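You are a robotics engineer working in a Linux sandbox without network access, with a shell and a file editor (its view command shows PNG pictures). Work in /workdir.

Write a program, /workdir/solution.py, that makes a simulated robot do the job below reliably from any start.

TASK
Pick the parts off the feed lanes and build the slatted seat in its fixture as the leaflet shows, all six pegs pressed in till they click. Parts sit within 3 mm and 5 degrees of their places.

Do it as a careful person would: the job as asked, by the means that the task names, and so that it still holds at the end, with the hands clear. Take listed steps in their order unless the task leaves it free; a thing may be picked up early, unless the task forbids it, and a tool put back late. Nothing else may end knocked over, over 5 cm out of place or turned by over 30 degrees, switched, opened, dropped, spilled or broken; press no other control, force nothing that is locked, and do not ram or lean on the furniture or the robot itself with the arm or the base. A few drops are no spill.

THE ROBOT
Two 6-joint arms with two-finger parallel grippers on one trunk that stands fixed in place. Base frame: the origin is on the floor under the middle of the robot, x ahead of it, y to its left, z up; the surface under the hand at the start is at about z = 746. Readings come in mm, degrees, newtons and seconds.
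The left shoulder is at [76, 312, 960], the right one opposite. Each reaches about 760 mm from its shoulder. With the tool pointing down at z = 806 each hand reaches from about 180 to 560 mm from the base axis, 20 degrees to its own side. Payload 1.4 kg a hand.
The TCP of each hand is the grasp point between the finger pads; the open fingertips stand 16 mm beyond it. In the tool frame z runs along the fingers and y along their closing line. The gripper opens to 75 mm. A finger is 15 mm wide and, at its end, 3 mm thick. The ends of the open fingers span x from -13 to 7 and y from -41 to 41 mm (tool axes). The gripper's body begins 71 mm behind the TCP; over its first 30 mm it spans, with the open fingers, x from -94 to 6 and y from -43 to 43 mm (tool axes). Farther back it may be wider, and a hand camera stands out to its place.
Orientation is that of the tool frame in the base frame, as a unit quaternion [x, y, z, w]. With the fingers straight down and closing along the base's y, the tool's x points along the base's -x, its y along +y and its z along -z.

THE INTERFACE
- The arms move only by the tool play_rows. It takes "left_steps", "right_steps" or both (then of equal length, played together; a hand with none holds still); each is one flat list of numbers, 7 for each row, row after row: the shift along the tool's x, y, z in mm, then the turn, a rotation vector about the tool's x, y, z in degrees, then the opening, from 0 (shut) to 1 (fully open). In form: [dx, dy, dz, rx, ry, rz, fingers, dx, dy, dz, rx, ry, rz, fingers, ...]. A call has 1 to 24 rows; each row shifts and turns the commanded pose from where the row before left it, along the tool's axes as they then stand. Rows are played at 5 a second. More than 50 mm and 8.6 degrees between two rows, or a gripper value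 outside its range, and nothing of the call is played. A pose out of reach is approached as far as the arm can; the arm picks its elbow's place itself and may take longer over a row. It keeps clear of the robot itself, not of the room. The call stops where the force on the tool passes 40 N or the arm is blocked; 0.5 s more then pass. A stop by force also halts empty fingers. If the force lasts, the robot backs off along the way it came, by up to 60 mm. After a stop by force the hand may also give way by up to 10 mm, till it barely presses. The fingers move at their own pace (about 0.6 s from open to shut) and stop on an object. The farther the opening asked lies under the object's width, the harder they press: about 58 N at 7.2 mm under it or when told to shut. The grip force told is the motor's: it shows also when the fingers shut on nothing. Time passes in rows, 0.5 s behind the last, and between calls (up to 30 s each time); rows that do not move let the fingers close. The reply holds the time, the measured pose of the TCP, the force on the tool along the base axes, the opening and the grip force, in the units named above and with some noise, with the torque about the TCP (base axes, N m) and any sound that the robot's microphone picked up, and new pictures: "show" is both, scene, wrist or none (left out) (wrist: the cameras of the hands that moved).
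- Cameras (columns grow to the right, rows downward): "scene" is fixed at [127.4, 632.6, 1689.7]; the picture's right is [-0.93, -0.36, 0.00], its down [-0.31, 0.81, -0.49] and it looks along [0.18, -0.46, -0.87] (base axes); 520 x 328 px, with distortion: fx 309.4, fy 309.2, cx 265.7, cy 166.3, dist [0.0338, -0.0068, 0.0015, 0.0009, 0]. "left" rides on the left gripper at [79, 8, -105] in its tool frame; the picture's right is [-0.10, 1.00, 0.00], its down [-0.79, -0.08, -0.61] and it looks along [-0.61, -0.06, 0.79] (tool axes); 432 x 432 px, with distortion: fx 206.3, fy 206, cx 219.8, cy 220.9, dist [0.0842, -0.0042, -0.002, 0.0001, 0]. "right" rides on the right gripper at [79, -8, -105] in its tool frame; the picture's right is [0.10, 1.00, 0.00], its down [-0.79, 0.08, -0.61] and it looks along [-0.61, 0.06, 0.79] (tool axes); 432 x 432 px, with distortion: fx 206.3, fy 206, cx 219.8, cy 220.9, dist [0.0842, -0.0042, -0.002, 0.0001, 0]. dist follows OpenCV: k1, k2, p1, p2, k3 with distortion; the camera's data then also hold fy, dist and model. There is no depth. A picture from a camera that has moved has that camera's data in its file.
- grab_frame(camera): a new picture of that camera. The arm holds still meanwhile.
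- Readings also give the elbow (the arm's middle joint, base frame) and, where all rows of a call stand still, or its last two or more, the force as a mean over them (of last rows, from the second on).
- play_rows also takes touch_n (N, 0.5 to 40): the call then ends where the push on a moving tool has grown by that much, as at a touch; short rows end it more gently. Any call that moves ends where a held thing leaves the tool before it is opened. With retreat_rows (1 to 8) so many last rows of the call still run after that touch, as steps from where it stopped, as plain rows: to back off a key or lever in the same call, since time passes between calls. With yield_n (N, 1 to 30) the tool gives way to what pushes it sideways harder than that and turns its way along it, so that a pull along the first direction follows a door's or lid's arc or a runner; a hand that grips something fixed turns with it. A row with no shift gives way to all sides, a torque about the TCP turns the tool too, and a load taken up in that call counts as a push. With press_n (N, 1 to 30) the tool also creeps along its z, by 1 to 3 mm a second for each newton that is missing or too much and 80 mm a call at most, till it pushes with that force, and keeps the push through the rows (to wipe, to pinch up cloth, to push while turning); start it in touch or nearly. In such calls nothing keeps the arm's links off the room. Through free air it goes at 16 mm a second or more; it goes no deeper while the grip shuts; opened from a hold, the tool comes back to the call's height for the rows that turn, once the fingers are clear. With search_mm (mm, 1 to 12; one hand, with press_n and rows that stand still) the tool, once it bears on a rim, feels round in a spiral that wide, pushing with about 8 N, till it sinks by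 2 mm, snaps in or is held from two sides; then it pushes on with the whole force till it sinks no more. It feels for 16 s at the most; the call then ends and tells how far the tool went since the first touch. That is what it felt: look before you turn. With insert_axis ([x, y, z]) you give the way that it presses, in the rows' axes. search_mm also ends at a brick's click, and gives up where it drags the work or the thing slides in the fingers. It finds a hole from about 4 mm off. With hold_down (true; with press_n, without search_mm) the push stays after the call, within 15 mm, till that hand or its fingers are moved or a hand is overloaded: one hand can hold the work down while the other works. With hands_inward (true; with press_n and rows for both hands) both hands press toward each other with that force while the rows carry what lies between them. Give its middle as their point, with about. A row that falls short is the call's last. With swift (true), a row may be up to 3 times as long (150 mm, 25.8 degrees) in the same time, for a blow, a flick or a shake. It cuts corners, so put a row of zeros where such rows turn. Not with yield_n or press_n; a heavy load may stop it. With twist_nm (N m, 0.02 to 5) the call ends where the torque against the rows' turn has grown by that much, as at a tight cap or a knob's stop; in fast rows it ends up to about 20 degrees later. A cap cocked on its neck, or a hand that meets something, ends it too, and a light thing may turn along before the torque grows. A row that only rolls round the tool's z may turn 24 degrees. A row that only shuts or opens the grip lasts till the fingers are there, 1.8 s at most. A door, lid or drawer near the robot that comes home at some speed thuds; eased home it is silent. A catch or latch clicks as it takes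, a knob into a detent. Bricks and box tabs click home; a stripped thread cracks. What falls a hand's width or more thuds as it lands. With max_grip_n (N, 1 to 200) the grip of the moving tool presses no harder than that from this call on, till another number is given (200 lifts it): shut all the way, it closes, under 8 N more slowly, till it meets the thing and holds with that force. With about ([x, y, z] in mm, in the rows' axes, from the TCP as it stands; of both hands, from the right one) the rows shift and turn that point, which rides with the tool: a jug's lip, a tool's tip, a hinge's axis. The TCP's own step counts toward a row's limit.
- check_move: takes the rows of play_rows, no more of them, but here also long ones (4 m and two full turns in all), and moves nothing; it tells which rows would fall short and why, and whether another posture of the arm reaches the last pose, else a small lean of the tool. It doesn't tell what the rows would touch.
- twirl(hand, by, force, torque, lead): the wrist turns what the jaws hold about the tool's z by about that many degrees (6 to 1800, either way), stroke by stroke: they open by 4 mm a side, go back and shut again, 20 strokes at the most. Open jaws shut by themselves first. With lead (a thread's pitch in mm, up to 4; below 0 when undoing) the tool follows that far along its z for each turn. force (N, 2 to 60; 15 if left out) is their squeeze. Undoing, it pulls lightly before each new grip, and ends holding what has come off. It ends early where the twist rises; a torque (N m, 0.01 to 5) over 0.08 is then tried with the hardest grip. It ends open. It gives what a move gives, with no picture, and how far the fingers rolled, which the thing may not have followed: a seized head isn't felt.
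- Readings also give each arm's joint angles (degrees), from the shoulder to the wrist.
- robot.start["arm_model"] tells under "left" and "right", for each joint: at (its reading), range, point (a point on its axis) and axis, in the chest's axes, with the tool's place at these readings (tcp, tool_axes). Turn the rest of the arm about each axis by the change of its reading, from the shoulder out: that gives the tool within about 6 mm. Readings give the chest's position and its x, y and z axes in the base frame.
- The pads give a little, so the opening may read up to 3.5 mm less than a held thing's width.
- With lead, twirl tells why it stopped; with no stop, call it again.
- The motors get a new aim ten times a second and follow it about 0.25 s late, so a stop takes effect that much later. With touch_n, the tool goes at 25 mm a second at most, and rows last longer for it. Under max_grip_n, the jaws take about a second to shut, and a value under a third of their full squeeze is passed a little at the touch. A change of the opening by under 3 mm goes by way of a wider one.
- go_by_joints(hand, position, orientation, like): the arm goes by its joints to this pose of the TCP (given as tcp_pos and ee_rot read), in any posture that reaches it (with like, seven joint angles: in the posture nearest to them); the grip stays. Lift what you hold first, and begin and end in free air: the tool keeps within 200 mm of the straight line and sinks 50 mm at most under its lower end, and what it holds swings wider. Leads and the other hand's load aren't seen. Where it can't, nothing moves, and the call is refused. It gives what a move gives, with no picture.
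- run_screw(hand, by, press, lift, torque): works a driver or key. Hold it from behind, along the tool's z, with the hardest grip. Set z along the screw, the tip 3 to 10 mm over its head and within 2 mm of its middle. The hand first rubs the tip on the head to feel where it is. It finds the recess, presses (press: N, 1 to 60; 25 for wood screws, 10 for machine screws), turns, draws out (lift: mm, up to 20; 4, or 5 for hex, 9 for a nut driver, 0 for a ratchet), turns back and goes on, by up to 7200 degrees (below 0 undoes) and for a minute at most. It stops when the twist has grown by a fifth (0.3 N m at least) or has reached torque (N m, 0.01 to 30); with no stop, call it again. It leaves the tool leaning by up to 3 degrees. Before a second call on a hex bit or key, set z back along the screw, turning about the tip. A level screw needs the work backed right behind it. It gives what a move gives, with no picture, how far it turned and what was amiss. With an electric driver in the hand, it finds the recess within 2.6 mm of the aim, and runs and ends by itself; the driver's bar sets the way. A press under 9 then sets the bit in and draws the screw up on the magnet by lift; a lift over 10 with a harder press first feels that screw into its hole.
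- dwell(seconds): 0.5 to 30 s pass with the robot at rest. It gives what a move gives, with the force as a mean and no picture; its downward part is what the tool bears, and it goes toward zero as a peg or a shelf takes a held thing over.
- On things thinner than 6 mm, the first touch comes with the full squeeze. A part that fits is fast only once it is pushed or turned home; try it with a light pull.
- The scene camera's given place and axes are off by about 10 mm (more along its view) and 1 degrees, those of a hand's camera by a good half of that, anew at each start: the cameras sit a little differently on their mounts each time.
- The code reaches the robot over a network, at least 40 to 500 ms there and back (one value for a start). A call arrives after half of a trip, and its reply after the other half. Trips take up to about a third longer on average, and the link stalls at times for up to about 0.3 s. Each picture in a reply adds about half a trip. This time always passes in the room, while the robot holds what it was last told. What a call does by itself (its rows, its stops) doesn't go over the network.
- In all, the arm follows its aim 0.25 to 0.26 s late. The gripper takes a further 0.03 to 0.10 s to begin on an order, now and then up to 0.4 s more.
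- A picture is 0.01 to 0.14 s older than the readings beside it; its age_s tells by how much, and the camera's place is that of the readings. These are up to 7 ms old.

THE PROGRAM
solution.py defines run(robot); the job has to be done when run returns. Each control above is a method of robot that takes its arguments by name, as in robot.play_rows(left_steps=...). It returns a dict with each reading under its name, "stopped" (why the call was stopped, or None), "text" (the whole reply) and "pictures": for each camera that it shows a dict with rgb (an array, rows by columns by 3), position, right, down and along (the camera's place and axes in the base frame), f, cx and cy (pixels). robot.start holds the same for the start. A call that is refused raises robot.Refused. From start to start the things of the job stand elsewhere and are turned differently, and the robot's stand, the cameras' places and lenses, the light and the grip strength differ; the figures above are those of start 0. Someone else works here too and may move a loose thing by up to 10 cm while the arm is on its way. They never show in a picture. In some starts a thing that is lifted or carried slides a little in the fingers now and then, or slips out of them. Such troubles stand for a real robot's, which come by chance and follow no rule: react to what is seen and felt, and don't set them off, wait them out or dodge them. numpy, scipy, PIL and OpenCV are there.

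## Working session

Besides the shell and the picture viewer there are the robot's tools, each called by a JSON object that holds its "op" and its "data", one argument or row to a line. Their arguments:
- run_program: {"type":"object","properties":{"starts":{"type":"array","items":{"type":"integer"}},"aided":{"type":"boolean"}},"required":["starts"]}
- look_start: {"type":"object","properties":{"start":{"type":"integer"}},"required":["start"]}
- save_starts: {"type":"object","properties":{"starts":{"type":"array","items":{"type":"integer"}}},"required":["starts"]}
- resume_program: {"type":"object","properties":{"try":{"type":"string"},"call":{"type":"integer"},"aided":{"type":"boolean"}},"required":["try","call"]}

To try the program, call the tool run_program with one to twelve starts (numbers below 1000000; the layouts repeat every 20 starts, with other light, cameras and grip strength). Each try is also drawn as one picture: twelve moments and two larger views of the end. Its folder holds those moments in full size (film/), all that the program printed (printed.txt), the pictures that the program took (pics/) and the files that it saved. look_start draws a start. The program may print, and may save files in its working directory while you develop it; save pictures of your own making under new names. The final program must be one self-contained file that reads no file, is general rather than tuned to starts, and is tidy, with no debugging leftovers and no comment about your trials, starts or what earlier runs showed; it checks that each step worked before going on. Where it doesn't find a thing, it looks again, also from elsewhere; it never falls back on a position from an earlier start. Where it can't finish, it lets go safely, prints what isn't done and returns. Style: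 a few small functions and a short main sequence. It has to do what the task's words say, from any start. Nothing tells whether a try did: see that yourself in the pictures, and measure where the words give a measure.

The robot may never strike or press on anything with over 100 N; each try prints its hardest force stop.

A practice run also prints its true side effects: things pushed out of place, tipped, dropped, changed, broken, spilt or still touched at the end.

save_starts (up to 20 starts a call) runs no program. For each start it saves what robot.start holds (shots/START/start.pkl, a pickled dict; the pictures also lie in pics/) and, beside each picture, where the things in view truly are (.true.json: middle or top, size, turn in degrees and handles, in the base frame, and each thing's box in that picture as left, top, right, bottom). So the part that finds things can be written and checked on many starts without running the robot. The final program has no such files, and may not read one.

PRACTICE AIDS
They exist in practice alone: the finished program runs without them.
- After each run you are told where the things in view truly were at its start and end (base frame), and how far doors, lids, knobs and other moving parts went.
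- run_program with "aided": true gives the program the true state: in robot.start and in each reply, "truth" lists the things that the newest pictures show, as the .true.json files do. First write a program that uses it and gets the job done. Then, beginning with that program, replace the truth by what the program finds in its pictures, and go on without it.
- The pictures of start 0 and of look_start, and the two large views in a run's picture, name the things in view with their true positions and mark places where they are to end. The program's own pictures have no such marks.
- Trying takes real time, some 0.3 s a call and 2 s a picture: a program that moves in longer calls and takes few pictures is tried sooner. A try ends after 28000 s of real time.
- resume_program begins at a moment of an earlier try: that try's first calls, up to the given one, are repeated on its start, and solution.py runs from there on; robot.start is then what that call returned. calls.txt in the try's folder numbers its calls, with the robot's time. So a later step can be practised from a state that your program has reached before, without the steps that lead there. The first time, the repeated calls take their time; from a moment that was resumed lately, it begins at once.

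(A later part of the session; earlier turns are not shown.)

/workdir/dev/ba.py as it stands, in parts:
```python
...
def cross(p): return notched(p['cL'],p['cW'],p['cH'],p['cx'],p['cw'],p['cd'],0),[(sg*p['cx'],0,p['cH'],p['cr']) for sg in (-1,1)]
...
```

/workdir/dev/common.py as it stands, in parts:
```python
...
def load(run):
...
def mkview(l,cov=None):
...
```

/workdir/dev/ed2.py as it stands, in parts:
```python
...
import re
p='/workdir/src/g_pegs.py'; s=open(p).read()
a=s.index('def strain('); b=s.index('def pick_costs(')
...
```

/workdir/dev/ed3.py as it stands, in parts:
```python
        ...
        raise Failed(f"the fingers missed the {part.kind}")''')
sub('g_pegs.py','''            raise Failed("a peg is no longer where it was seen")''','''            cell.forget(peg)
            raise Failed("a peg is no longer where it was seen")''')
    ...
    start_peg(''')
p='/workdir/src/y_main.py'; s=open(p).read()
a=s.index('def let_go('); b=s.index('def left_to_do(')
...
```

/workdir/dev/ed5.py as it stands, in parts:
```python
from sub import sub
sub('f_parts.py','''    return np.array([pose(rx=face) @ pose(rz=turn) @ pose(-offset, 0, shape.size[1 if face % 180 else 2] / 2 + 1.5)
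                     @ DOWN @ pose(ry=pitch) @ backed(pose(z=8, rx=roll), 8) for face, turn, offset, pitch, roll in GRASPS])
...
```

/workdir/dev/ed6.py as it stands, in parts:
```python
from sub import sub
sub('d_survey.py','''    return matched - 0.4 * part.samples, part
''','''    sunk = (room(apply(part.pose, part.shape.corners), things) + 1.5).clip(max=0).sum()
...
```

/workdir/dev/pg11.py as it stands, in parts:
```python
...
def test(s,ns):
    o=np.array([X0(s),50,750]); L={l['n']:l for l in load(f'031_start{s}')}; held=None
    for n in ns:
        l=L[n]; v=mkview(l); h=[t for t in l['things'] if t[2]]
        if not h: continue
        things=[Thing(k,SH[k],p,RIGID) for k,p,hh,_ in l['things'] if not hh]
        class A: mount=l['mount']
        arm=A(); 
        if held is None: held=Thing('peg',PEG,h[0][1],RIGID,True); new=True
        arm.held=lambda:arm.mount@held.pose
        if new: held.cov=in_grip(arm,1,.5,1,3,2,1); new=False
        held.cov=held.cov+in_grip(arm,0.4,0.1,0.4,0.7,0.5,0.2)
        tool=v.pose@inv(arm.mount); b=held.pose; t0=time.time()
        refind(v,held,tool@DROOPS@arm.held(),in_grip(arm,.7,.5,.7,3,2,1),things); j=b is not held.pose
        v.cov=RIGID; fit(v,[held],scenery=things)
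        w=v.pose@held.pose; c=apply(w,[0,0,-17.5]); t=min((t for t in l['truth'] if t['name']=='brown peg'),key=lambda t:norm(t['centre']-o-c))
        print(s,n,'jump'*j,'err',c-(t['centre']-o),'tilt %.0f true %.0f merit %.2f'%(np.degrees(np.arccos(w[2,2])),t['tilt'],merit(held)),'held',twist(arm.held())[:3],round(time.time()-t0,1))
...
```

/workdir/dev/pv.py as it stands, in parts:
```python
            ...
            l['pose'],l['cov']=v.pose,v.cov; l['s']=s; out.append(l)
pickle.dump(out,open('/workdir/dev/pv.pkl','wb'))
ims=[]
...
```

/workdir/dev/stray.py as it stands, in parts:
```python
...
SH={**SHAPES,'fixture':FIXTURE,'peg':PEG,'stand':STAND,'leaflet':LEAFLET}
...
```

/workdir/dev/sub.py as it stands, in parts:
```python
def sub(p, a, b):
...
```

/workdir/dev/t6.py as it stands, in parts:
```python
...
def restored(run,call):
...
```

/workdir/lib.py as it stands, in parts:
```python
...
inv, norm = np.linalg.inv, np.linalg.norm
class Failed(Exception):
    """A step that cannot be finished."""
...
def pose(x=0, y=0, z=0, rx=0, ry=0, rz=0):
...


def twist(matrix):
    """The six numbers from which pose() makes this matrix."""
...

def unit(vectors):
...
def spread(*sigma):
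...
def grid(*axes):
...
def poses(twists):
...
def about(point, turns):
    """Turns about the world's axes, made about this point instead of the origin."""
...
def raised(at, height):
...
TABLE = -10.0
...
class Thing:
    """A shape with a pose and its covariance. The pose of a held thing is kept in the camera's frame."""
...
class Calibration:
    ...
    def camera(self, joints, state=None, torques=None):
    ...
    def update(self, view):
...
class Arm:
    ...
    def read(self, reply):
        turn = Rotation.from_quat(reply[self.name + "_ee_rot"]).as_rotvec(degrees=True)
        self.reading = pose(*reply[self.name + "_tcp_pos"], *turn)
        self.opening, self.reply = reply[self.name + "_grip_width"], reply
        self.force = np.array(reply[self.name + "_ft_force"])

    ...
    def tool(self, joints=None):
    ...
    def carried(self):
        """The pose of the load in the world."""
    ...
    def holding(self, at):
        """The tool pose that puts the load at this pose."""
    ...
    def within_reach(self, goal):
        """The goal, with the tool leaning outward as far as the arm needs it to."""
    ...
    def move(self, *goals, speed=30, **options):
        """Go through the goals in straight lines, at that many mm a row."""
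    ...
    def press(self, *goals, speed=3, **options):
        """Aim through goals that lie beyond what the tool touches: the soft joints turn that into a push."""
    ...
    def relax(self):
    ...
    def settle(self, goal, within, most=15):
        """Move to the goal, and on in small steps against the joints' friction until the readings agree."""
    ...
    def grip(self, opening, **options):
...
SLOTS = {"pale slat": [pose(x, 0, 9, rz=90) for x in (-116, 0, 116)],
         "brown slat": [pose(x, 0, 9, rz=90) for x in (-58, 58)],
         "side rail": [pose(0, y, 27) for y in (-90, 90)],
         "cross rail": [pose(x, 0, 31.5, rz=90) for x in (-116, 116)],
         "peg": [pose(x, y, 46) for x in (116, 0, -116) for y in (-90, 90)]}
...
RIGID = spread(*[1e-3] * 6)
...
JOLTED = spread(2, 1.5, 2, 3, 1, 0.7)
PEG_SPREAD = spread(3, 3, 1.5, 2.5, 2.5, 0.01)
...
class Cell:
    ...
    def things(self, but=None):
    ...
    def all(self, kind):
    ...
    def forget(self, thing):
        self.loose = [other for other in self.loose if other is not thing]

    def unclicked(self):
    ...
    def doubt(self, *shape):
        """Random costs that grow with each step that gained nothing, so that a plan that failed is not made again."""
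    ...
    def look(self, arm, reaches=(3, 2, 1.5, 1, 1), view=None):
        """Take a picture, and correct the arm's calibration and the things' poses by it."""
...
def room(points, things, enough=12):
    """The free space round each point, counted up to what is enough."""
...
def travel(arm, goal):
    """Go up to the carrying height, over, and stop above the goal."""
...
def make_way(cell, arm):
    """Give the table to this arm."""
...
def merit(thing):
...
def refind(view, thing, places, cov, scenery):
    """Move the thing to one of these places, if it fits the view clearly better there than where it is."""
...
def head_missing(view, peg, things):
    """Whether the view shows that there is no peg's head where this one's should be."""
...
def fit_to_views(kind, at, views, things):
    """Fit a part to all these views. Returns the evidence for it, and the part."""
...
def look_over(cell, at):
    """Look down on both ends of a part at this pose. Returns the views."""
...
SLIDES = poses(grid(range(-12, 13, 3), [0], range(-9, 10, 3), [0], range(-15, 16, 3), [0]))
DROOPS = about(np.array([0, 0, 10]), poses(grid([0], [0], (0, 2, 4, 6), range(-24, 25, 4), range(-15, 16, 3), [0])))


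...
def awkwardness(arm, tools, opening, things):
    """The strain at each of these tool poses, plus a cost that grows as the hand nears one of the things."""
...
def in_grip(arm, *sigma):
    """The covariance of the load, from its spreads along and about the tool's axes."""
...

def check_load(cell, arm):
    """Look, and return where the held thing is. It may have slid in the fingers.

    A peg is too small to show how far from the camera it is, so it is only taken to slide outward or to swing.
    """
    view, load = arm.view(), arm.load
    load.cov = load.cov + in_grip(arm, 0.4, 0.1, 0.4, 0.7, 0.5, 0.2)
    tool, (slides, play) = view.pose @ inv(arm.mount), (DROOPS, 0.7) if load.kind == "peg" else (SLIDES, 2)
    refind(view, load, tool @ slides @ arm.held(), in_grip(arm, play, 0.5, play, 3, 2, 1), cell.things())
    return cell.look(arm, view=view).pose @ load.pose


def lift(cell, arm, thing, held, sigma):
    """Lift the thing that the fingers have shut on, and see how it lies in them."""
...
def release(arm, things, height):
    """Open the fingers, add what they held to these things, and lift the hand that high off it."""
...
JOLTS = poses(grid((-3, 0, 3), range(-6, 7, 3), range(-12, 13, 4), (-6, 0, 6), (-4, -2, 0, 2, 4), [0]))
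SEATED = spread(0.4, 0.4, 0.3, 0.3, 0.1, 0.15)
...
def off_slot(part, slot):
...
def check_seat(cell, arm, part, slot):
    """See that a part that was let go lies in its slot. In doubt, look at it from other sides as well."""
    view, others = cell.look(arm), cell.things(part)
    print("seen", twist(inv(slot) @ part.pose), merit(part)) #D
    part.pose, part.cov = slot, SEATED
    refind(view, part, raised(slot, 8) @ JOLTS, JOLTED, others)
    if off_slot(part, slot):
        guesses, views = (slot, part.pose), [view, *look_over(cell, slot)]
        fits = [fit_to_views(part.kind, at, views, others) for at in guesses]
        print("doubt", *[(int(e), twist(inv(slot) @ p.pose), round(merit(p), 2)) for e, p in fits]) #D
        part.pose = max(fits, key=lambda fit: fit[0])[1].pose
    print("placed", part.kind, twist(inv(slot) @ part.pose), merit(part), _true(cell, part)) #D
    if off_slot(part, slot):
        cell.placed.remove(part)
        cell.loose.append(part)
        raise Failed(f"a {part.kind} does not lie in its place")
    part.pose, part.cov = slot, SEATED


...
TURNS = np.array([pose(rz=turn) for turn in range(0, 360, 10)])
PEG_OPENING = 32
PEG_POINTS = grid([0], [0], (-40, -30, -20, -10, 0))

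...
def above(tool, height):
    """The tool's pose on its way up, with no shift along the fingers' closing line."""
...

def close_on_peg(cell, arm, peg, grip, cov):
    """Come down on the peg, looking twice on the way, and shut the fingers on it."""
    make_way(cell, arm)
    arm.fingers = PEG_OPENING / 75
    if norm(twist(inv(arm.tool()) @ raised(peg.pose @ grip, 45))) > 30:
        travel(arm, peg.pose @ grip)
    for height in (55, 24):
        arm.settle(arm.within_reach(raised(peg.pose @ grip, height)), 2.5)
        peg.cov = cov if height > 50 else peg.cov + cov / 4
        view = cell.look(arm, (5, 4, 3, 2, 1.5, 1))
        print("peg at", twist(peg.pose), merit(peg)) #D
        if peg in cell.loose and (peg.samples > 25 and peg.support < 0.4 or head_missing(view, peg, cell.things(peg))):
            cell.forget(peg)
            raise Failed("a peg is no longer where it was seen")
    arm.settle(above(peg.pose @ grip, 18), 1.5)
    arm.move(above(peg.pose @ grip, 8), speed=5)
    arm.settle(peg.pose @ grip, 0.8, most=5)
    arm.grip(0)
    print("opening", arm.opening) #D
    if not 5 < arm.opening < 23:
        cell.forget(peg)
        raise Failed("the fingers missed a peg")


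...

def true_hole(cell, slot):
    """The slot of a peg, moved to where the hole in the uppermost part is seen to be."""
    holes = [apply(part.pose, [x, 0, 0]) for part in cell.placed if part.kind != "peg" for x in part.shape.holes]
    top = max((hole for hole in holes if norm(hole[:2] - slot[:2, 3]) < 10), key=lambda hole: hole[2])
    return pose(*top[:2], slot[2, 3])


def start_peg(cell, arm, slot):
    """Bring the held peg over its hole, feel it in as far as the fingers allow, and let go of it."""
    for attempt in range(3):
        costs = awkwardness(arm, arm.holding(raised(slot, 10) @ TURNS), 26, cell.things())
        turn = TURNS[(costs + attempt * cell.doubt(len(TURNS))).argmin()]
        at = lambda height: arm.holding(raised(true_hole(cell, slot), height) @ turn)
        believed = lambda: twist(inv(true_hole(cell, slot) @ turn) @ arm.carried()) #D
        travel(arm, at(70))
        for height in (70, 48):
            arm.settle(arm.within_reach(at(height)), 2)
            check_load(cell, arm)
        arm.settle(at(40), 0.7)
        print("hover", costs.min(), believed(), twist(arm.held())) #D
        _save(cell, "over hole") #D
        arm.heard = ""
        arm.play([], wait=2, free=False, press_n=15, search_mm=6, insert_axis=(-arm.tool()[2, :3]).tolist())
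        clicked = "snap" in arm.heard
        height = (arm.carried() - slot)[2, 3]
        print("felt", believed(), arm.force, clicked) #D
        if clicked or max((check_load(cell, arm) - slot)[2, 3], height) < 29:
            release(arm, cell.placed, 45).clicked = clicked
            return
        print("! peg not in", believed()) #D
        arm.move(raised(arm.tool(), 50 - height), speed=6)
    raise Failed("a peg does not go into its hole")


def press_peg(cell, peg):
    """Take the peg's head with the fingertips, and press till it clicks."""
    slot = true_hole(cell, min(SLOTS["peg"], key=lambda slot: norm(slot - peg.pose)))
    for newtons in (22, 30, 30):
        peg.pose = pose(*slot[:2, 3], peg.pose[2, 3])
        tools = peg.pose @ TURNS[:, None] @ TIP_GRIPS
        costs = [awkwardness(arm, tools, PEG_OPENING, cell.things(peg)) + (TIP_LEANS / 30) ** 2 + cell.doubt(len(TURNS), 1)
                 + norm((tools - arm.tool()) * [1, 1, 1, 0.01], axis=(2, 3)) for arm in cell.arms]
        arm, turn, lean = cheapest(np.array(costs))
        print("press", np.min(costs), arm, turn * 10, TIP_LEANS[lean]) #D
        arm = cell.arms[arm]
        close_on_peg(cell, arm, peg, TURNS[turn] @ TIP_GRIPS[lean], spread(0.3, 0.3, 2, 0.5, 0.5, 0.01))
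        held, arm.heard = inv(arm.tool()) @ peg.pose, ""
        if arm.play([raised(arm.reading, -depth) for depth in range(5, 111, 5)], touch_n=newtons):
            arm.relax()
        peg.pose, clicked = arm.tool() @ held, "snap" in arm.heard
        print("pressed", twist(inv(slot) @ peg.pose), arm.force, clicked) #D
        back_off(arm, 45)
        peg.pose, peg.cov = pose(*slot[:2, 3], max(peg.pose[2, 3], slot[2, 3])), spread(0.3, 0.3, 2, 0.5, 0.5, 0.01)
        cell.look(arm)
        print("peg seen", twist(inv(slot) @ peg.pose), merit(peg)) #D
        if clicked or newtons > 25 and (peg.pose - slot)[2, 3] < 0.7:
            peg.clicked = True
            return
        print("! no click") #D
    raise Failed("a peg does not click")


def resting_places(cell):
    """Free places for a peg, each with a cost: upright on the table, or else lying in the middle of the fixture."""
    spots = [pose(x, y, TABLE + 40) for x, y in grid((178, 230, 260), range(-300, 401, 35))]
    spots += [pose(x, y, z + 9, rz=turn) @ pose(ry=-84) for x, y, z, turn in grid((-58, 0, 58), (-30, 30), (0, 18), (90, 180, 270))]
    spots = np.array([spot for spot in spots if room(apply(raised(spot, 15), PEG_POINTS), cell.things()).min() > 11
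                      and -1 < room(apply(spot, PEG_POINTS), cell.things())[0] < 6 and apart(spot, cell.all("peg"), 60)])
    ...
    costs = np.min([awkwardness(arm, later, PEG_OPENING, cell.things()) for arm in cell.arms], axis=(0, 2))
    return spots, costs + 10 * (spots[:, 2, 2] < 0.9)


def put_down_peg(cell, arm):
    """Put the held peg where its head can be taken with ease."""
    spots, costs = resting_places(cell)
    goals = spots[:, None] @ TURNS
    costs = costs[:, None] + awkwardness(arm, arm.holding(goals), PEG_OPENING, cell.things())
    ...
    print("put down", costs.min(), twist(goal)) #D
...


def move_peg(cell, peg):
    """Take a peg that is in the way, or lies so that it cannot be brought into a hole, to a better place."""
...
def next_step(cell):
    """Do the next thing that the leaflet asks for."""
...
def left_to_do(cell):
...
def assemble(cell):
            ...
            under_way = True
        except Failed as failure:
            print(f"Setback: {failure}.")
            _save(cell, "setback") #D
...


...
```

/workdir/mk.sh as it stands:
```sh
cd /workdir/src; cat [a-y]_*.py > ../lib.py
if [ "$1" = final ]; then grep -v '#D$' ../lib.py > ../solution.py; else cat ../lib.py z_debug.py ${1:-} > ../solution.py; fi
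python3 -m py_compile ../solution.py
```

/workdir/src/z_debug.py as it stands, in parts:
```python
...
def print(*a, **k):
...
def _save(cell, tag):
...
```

View /tmp/v.png

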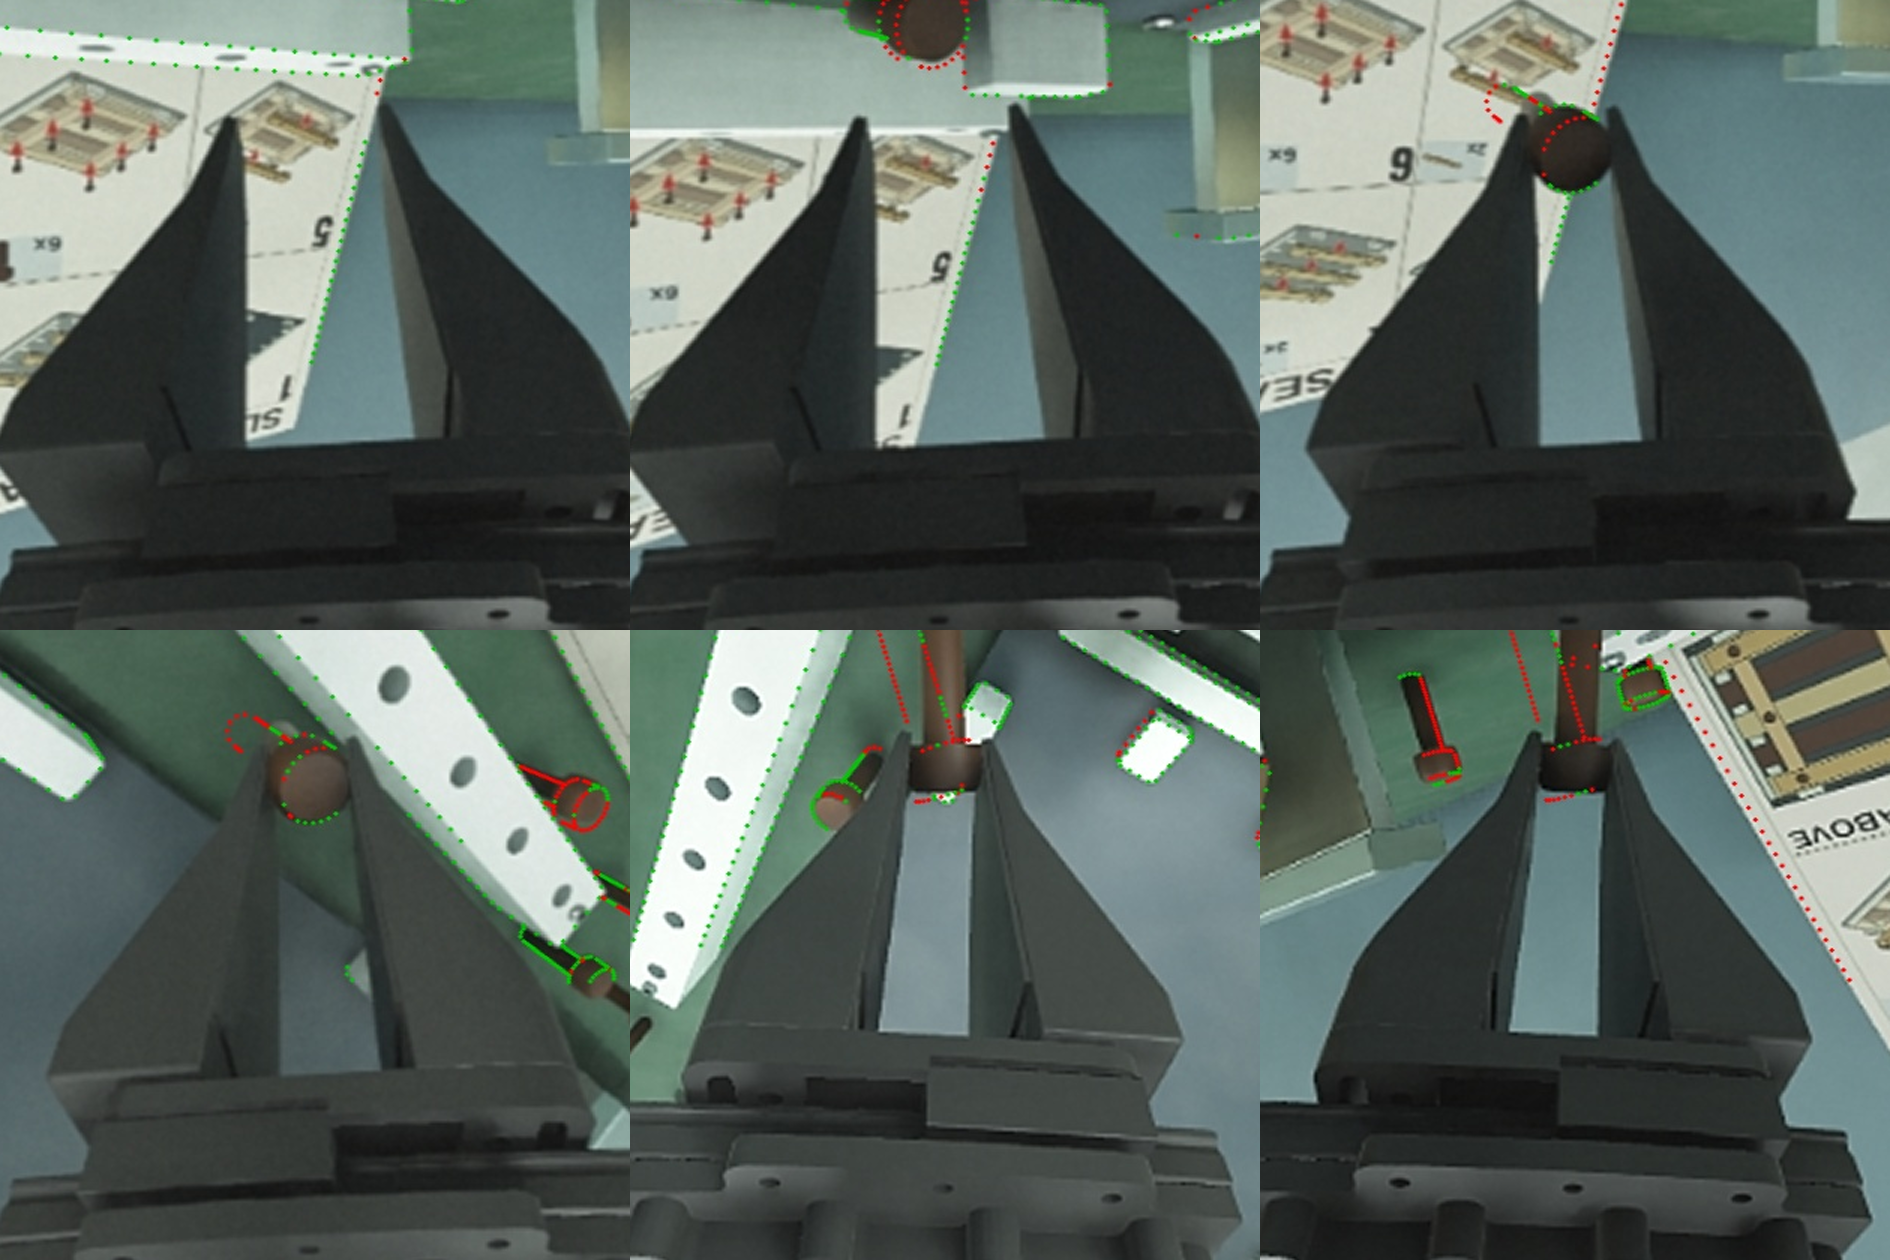

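```bash
cd /workdir; cat > /tmp/e2.py <<'E'
import sys; sys.path.insert(0,'/workdir/dev')
from sub import sub
sub('e_hold.py','DROOPS = about(np.array([0, 0, 10]), poses(grid([0], [0], (0, 2, 4, 6), range(-24, 25, 4), range(-15, 16, 3), [0])))\n','')
sub('e_hold.py','''def check_load(cell, arm):
    """Look, and return where the held thing is. It may have slid in the fingers.

    A peg is too small to show how far from the camera it is, so it is only taken to slide outward or to swing.
    """
''','''def droops(held):
    """The slides outward and the swings of a held peg. It is too small to show a slide toward the camera."""
    ways = [(0, 0, 1, 0, 0, 0), (0, 0, 0, 0, 1, 0), (0, 0, 0, *np.cross([0, 1, 0], held[:3, 2]))]
    return about(np.array([0, 0, 10]), poses(grid((0, 2, 4, 6), range(-15, 16, 3), range(-24, 25, 4)) @ ways))


def check_load(cell, arm):
    """Look, and return where the held thing is. It may have slid in the fingers."""
''')
sub('e_hold.py','''    tool, (slides, play) = view.pose @ inv(arm.mount), (DROOPS, 0.7) if load.kind == "peg" else (SLIDES, 2)
    refind(view, load, tool @ slides @ arm.held(), in_grip(arm, play, 0.5, play, 3, 2, 1), cell.things())
''','''    slides, play = (droops(arm.held()), 0.7) if load.kind == "peg" else (SLIDES, 2)
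    places = view.pose @ inv(arm.mount) @ slides @ arm.held()
    refind(view, load, places, in_grip(arm, play, 0.5, play, 3, 2, 1), cell.things())
''')
sub('d_survey.py','''        self.loose = [other for other in self.loose if other is not thing]
''','''        (self.loose if thing in self.loose else self.placed).remove(thing)
''')
sub('g_pegs.py','''PEG_POINTS = grid(''','''ON_TABLE, IN_HOLE = spread(3, 3, 0.4, 0.4, 0.4, 0.01), spread(0.3, 0.3, 2, 0.5, 0.5, 0.01)
SINKS = poses(grid([0], [0], range(-20, 13, 2), *[[0]] * 3))
PEG_POINTS = grid(''')
s=open('/workdir/src/g_pegs.py').read()
a=s.index('def close_on_peg'); b=s.index('def true_hole')
s=s[:a]+'''def look_at_peg(cell, arm, peg):
    """Look at a peg from near by, and make sure that it is still there. One in a hole may have sunk."""
    before, cov = peg.pose, peg.cov
    view = cell.look(arm, (5, 4, 3, 2, 1.5, 1))
    if peg in cell.placed and peg.support < 0.7:
        refind(view, peg, before @ SINKS, cov, cell.things(peg))
        view = cell.look(arm)
    print("peg at", twist(peg.pose), merit(peg)) #D
    if peg.samples > 25 and peg.support < 0.4 or head_missing(view, peg, cell.things(peg)):
        cell.forget(peg)
        raise Failed("a peg is no longer where it was seen")


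def close_on_peg(cell, arm, peg, grip, cov):
    """Come down on the peg, looking twice on the way, and shut the fingers on it."""
    make_way(cell, arm)
    arm.fingers = PEG_OPENING / 75
    if norm(twist(inv(arm.tool()) @ raised(peg.pose @ grip, 45))) > 30:
        travel(arm, peg.pose @ grip)
    for height in (55, 24):
        arm.settle(arm.within_reach(raised(peg.pose @ grip, height)), 2.5)
        peg.cov = cov if height > 50 else peg.cov + cov / 4
        look_at_peg(cell, arm, peg)
    arm.settle(above(peg.pose @ grip, 18), 1.5)
    arm.move(above(peg.pose @ grip, 8), speed=5)
    arm.settle(peg.pose @ grip, 0.8, most=5)
    arm.grip(0)
    print("opening", arm.opening) #D
    if not 5 < arm.opening < 23:
        cell.forget(peg)
        raise Failed("the fingers missed a peg")


def pick_peg(cell, arm, peg, grip):
    """Take a loose peg. If the pads meet it aslant, it swings about halfway into line with them."""
    head = peg.pose[:3, 3]
    stands = peg.pose[2, 2] > 0.98 and abs(head[2] - TABLE - 40) < 4 and room(head, cell.things(peg)) > 11.5
    if stands:
        peg.pose = pose(*head[:2], TABLE + 40)
    close_on_peg(cell, arm, peg, grip, ON_TABLE if stands else PEG_SPREAD)
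    held = inv(arm.tool()) @ peg.pose
    held[1, 3] = 0
    swing = np.degrees(np.cross(held[:3, 2], unit(held[:3, 2] * [1, 0.5, 1])))
    lift(cell, arm, peg, about(held[:3, 3], pose(0, 0, 0, *swing)) @ held, (0.7, 0.5, 0.7, 3, 1, 1))
    print("in hand", twist(arm.held() @ grip), merit(arm.load), stands) #D


'''+s[b:]
a=s.index('def start_peg'); b=s.index('def press_peg')
s=s[:a]+'''def start_peg(cell, arm, slot):
    """Push the held peg into its hole as far as it goes with ease, and let go of it.

    What the camera shows least well is how far off the tip is, so further tries are made nearer and farther.
    """
    costs = awkwardness(arm, arm.holding(raised(slot, 10) @ TURNS), 26, cell.things())
    turn = TURNS[(costs + cell.doubt(len(TURNS))).argmin()]
    at = lambda height: arm.holding(raised(true_hole(cell, slot), height) @ turn)
    believed = lambda: twist(inv(true_hole(cell, slot) @ turn) @ arm.carried()) #D
    travel(arm, at(70))
    arm.settle(arm.within_reach(at(70)), 2)
    check_load(cell, arm)
    for farther in (0, 1.5, -1.5, 3, -3):
        arm.settle(arm.within_reach(at(48)), 2)
        shift = pose(*farther * unit((check_load(cell, arm) - arm.tool() @ arm.mount)[:3, 3] * [1, 1, 0]))
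        arm.settle(shift @ at(40), 0.7)
        print("hover", costs.min(), believed(), twist(arm.held())) #D
        _save(cell, "over hole") #D
        arm.heard = ""
        arm.press(shift @ at(0), speed=4)
        print("pushed", believed(), arm.force) #D
        arm.relax()
        miss = (check_load(cell, arm) - true_hole(cell, slot))[:3, 3]
        print("felt", believed(), arm.force, miss) #D
        if miss[2] < 29 and norm(miss[:2]) < 8 or "snap" in arm.heard:
            release(arm, cell.placed, 45).clicked = "snap" in arm.heard
            return
        print("! peg not in", believed()) #D
        arm.move(raised(arm.tool(), 48 - miss[2]), speed=6)
    raise Failed("a peg does not go into its hole")


'''+s[b:]
s=s.replace("spread(0.3, 0.3, 2, 0.5, 0.5, 0.01))\n        held","IN_HOLE)\n        held").replace("slot[2, 3])), spread(0.3, 0.3, 2, 0.5, 0.5, 0.01)","slot[2, 3])), IN_HOLE")
open('/workdir/src/g_pegs.py','w').write(s)
sub('g_pegs.py','    return spots, costs + 10 * (spots[:, 2, 2] < 0.9)\n','    return spots, costs\n')
sub('g_pegs.py','''    """Put the held peg where its head can be taken with ease."""
    spots, costs = resting_places(cell)
''','''    """Put the held peg where its head can be taken with ease: upright, if its pose in the hand is well seen."""
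    spots, costs = resting_places(cell)
    costs += (10 if merit(arm.load) > 0.56 else -10) * (spots[:, 2, 2] < 0.9)
''')
sub('y_main.py','        except Failed as failure:\n            print(f"Setback','        except (Failed, cell.robot.Refused) as failure:\n            print(f"Setback')
sub('f_parts.py','''    print("seen", twist(inv(slot) @ part.pose), merit(part)) #D
    part.pose, part.cov = slot, SEATED
    refind(view, part, raised(slot, 8) @ JOLTS, JOLTED, others)
    if off_slot(part, slot):
        guesses, views = (slot, part.pose), [view, *look_over(cell, slot)]
''','''    print("seen", twist(inv(slot) @ part.pose), merit(part)) #D
    seen, part.pose, part.cov = part.pose, slot, SEATED
    refind(view, part, raised(slot, 8) @ JOLTS, JOLTED, others)
    if off_slot(part, slot) or merit(part) < 0.55:
        guesses = [slot, seen, part.pose, *(raised(slot, 5) @ pose(rx=roll) for roll in (-18, 18))]
        views = [view, *look_over(cell, slot)]
''')
E
python3 /tmp/e2.py; sh mk.sh; grep -n "IN_HOLE" src/g_pegs.py; grep -n "forget" src/*.py; cd dev; sed -i 's/tool@DROOPS@arm.held()/tool@droops(arm.held())@arm.held()/' pg11.py; python3 pg11.py | head -16
cat > cs1.py <<'E'
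from stray import *
import lib
for run,n,slot in (('031_start207',85,SLOTS['cross rail'][1]),):
    L={l['n']:l for l in load(run)}; l=L[n]; v=mkview(l)
    others=[Thing(k,SH[k],p,RIGID) for k,p,h,_ in l['things'] if norm((p-slot)[:3,3])>25 or k!='cross rail']
    seen=[p for k,p,h,_ in l['things'] if k=='cross rail' and norm((p-slot)[:3,3])<25][0]
    if seen[1,0]<0: slot=slot@pose(rz=180)
    views=[v]+[mkview(L[k]) for k in (87,99)]
    for at in [slot,seen,*(raised(slot,5)@pose(rx=r) for r in(-18,18))]:
        e,p=fit_to_views('cross rail',at,views,others); print(int(e),twist(inv(slot)@p.pose),merit(p))
E
python3 cs1.py
```

```text
25:ON_TABLE, IN_HOLE = spread(3, 3, 0.4, 0.4, 0.4, 0.01), spread(0.3, 0.3, 2, 0.5, 0.5, 0.01)
154:        close_on_peg(cell, arm, peg, TURNS[turn] @ TIP_GRIPS[lean], IN_HOLE)
161:        peg.pose, peg.cov = pose(*slot[:2, 3], max(peg.pose[2, 3], slot[2, 3])), IN_HOLE
src/d_survey.py:43:    def forget(self, thing):
src/f_parts.py:73:        cell.forget(part)
src/f_parts.py:94:        cell.forget(part)
src/f_parts.py:230:        cell.forget(part)
src/g_pegs.py:66:        cell.forget(peg)
src/g_pegs.py:86:        cell.forget(peg)
src/g_pegs.py:204:        cell.forget(peg)
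211 124 jump err [ 1.45 -0.02 -1.38] tilt 13 true 12 merit 0.63 held [-1.46 -0.    7.74] 0.3
211 125  err [ 0.18  1.85 -1.51] tilt 16 true 15 merit 0.66 held [-1.32  0.2   7.81] 0.2
211 126  err [ 0.38  1.11 -1.73] tilt 14 true 14 merit 0.67 held [-1.25  0.27  7.83] 0.2
211 127  err [ 0.03  1.8  -1.05] tilt 16 true 17 merit 0.69 held [-1.02  0.51  7.64] 0.2
211 128  err [ 0.34  1.13 -1.02] tilt 17 true 18 merit 0.69 held [-0.75  0.56  7.31] 0.2
211 129  err [ 0.63  0.73 -0.35] tilt 19 true 20 merit 0.68 held [-0.56  0.5   6.97] 0.2
211 130 jump err [-0.15  1.03 -0.96] tilt 24 true 24 merit 0.67 held [-1.01  0.32  6.63] 0.2
211 131  err [ 0.65 -0.04  0.17] tilt 28 true 28 merit 0.68 held [-0.98  0.35  6.62] 0.2
211 132  err [ 0.62  0.58 -0.23] tilt 32 true 31 merit 0.69 held [-0.9   0.36  6.62] 0.2
208 25  err [ 4.24 -2.39 -1.19] tilt 71 true 74 merit 0.46 held [0.52 0.33 9.39] 0.2
208 26  err [-0.94  2.14 -3.68] tilt 2 true 16 merit 0.44 held [0.58 0.32 9.18] 0.2
213 25 jump err [ 0.76  0.13 -1.84] tilt 68 true 65 merit 0.73 held [-0.8   0.55 12.97] 0.2
213 26 jump err [ 0.65  0.21 -0.38] tilt 25 true 23 merit 0.74 held [-0.75  0.27 12.81] 0.2
208 166  err [ 1.43 -3.06 -1.96] tilt 81 true 84 merit 0.53 held [ 2.02 -0.33 18.54] 0.2
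208 167  err [ 0.41 -3.43 -2.7 ] tilt 84 true 89 merit 0.42 held [ 2.06 -0.49 18.52] 0.2
212 135  err [ 0.62 -0.13 -0.73] tilt 3 true 1 merit 0.72 held [ 0.39  0.18 10.72] 0.2
32 [-0.1   0.79  4.41  9.59  0.08 -0.03] 0.5717555363107757
-39 [ 3.86 13.6  12.74  1.8  -1.08 -0.48] 0.19122478685797464
1 [-1.95 -3.1   5.26 -9.39  1.41 -0.97] 0.37281378600823045
74 [-0.43  1.83  4.57 17.74 -0.08  0.19] 0.708573663114674
```

```bash
cd /workdir; printf '\n_LIMIT = 6500\n' > src/x_t32.txt; sh mk.sh x_t32.txt; python3 -m pyflakes solution.py 2>/dev/null | head; cat > dev/t7.py <<'E'
import sys; sys.path.insert(0,'/workdir/dev')
import t6
E
cat dev/t6.py | head -40
```

```text
from common import *
import time
src=open('/workdir/src/z_debug.py').read(); exec(src[src.index('def _thing_out'):]); _C=[0]
class R: pass
def restored(run,call):
    r=R(); r.start=pickle.load(open('/workdir/shots/0/start.pkl','rb'))
    return _restore(r,pickle.load(open(f'/workdir/runs/{run}/state{call:04d}.pkl','rb')))
if __name__=='__main__':
  for run,call in (('027_start28',66),('027_start33',44)):
    cell=restored(run,call); peg=in_the_way(cell)[0]
    for step in range(3):
        t=time.time(); costs=np.array([pick_costs(cell,a,peg) for a in cell.arms]); arm,turn,grip=cheapest(costs); a=cell.arms[arm]
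        tool=peg.pose@TURNS[turn]@GRIP_POSES[grip]
        print(run,'pick',costs.min().round(1),a.name,turn*10,GRIPS[grip],'room',room(apply(tool,hand_points(a,32)),cell.things(peg)).min().round(1),'z',tool[:3,2],'head-only',costs[...,~ON_SHAFT].min().round(1),round(time.time()-t,1))
        cell.loose.remove(peg); a.load=Thing('peg',PEG,inv(tool@a.mount)@peg.pose,RIGID,True)
        spots,c=resting_places(cell); goals=spots[:,None]@TURNS; c2=c[:,None]+awkwardness(a,holding(a,goals),32,cell.things()); i=cheapest(c2)
        print('  put',len(spots),c[i[0]].round(1),c2.min().round(1),goals[i][:3,3],goals[i][:3,2],round(time.time()-t,1))
        peg=Thing('peg',PEG,goals[i],RIGID); cell.loose.append(peg); a.load=None
```

```bash
cd /workdir/dev; cat > fake.py <<'E'
from t6 import *
import lib,glob
lib._save=lambda *a:None; lib._trouble=lambda *a:None; lib._variant=lambda *a:False; lib._true=lambda *a:''
class Fake:
    class Refused(Exception): pass
    def __init__(s,cell,l):
        s.cell=cell; s.at={a.name:a.aim for a in cell.arms}; s.open={a.name:75 for a in cell.arms}; s.l=l; s.w=16.5
        for a in cell.arms: a.robot=s; a.read(s.reply())
    def reply(s):
        r=dict(text='snap' ,stopped=None)
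        for n,p in s.at.items(): r.update({n+'_ee_rot':Rotation.from_matrix(p[:3,:3]).as_quat(),n+'_tcp_pos':p[:3,3],n+'_grip_width':s.open[n],n+'_ft_force':[0,0,0]})
        return r
    def play_rows(s,**k):
        for n in s.at:
            for row in np.reshape(k.get(n+'_steps',[]),(-1,7)): s.at[n]=s.at[n]@pose(*row[:6]); s.open[n]=max(row[6]*75,s.w)
        r=s.reply(); r['text']='snap'*('touch_n' in k); return r
    def grab_frame(s,camera):
        a=[a for a in s.cell.arms if a.name==camera][0]; c=s.at[camera]@a.told_mount; K=s.l['lens']
        return dict(pictures={camera:dict(rgb=s.l['rgb'],f=K[0,0],fy=K[1,1],cx=K[0,2],cy=K[1,2],dist=s.l['dist'],position=c[:3,3],right=c[:3,0],down=c[:3,1],along=c[:3,2])})
def nofit(view,things,*a,**k):
    for t in things: t.support,t.samples=.6,60
lib.fit=nofit; lib.head_missing=lambda *a:False
if __name__=='__main__':
    cell=restored('031_start208',518); f=Fake(cell,load('031_start208')[100]); cell.robot=f
    lib.next_step(cell); lib.next_step(cell); print(len(lib.left_to_do(cell)))
    lib.take_stock=lambda *a:None
    lib.move_peg(cell,cell.all('peg')[-1])
E
python3 fake.py 2>&1 | grep -v settled | cut -c1-200
```

```text
plan [ 1.07  0.53  0.24  2.98  0.43 39.78] right [ 215.1  -241.28   28.3     0.12   -0.29   -0.  ] [-116.  -90.] 270 [0. 0. 0. 9. 0.]
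peg at [ 215.1  -241.28   30.      0.      0.      0.  ] 0.45
peg at [ 215.1  -241.28   30.      0.      0.      0.  ] 0.45
opening 16.5
  refind peg [ 0.  0. -0.  0.  0. -0.] 0.45 0.45 
in hand [-0.01 -0.   -0.   -0.    0.    0.  ] 0.45 True
  refind peg [-0.  0. -0.  0. -0. -0.] 0.45 0.45 
  refind peg [ 0. -0. -0.  0. -0. -0.] 0.45 0.45 
hover 0.3998158802962135 [ 0.03 -0.01 39.99 -0.    0.    0.  ] [  -0.01    0.      9.   -127.28 -127.28    0.  ]
pushed [ 0.03 -0.01 -0.02 -0.    0.    0.  ] [0 0 0]
  refind peg [-0.  0. -0.  0.  0.  0.] 0.45 0.45 
felt [ 0.06 -0.03 -0.04 -0.    0.    0.  ] [0 0 0] [ 0.04  0.05 -0.04]
press 2.3395259391665935 0 350 0
  refind peg [ 0.  0. -8. -0.  0.  0.] 0.45 0.45 
peg at [-116.    -90.     45.96    0.      0.      0.  ] 0.45
  refind peg [ 0. -0. 12. -0.  0. -0.] 0.45 0.45 
peg at [-116.    -90.     45.96    0.      0.      0.  ] 0.45
opening 16.5
pressed [  -2.39   -0.44 -112.25    0.04   17.48    0.65] [0 0 0] True
peg seen [0. 0. 0. 0. 0. 0.] 0.45
10
move peg 37.99473677945258 1 180 [-70. -15.   0.  13.  18.]
peg at [182.81  79.79  -0.78 -60.93  64.28  83.89] 0.45
peg at [182.81  79.79  -0.78 -60.93  64.28  83.89] 0.45
opening 16.5
  refind peg [  0.83  -1.53  -1.83   0.22 -15.51   0.67] 0.45 0.45 
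in hand [-0.04 -0.99 -0.   -0.84  0.   -2.39] 0.45 False
put down 1.829029332638095 [ 58.    30.    27.   -60.18  71.72  79.66]
  refind peg [  0.83  -1.53  -1.83   0.22 -15.51   0.67] 0.45 0.45 
```

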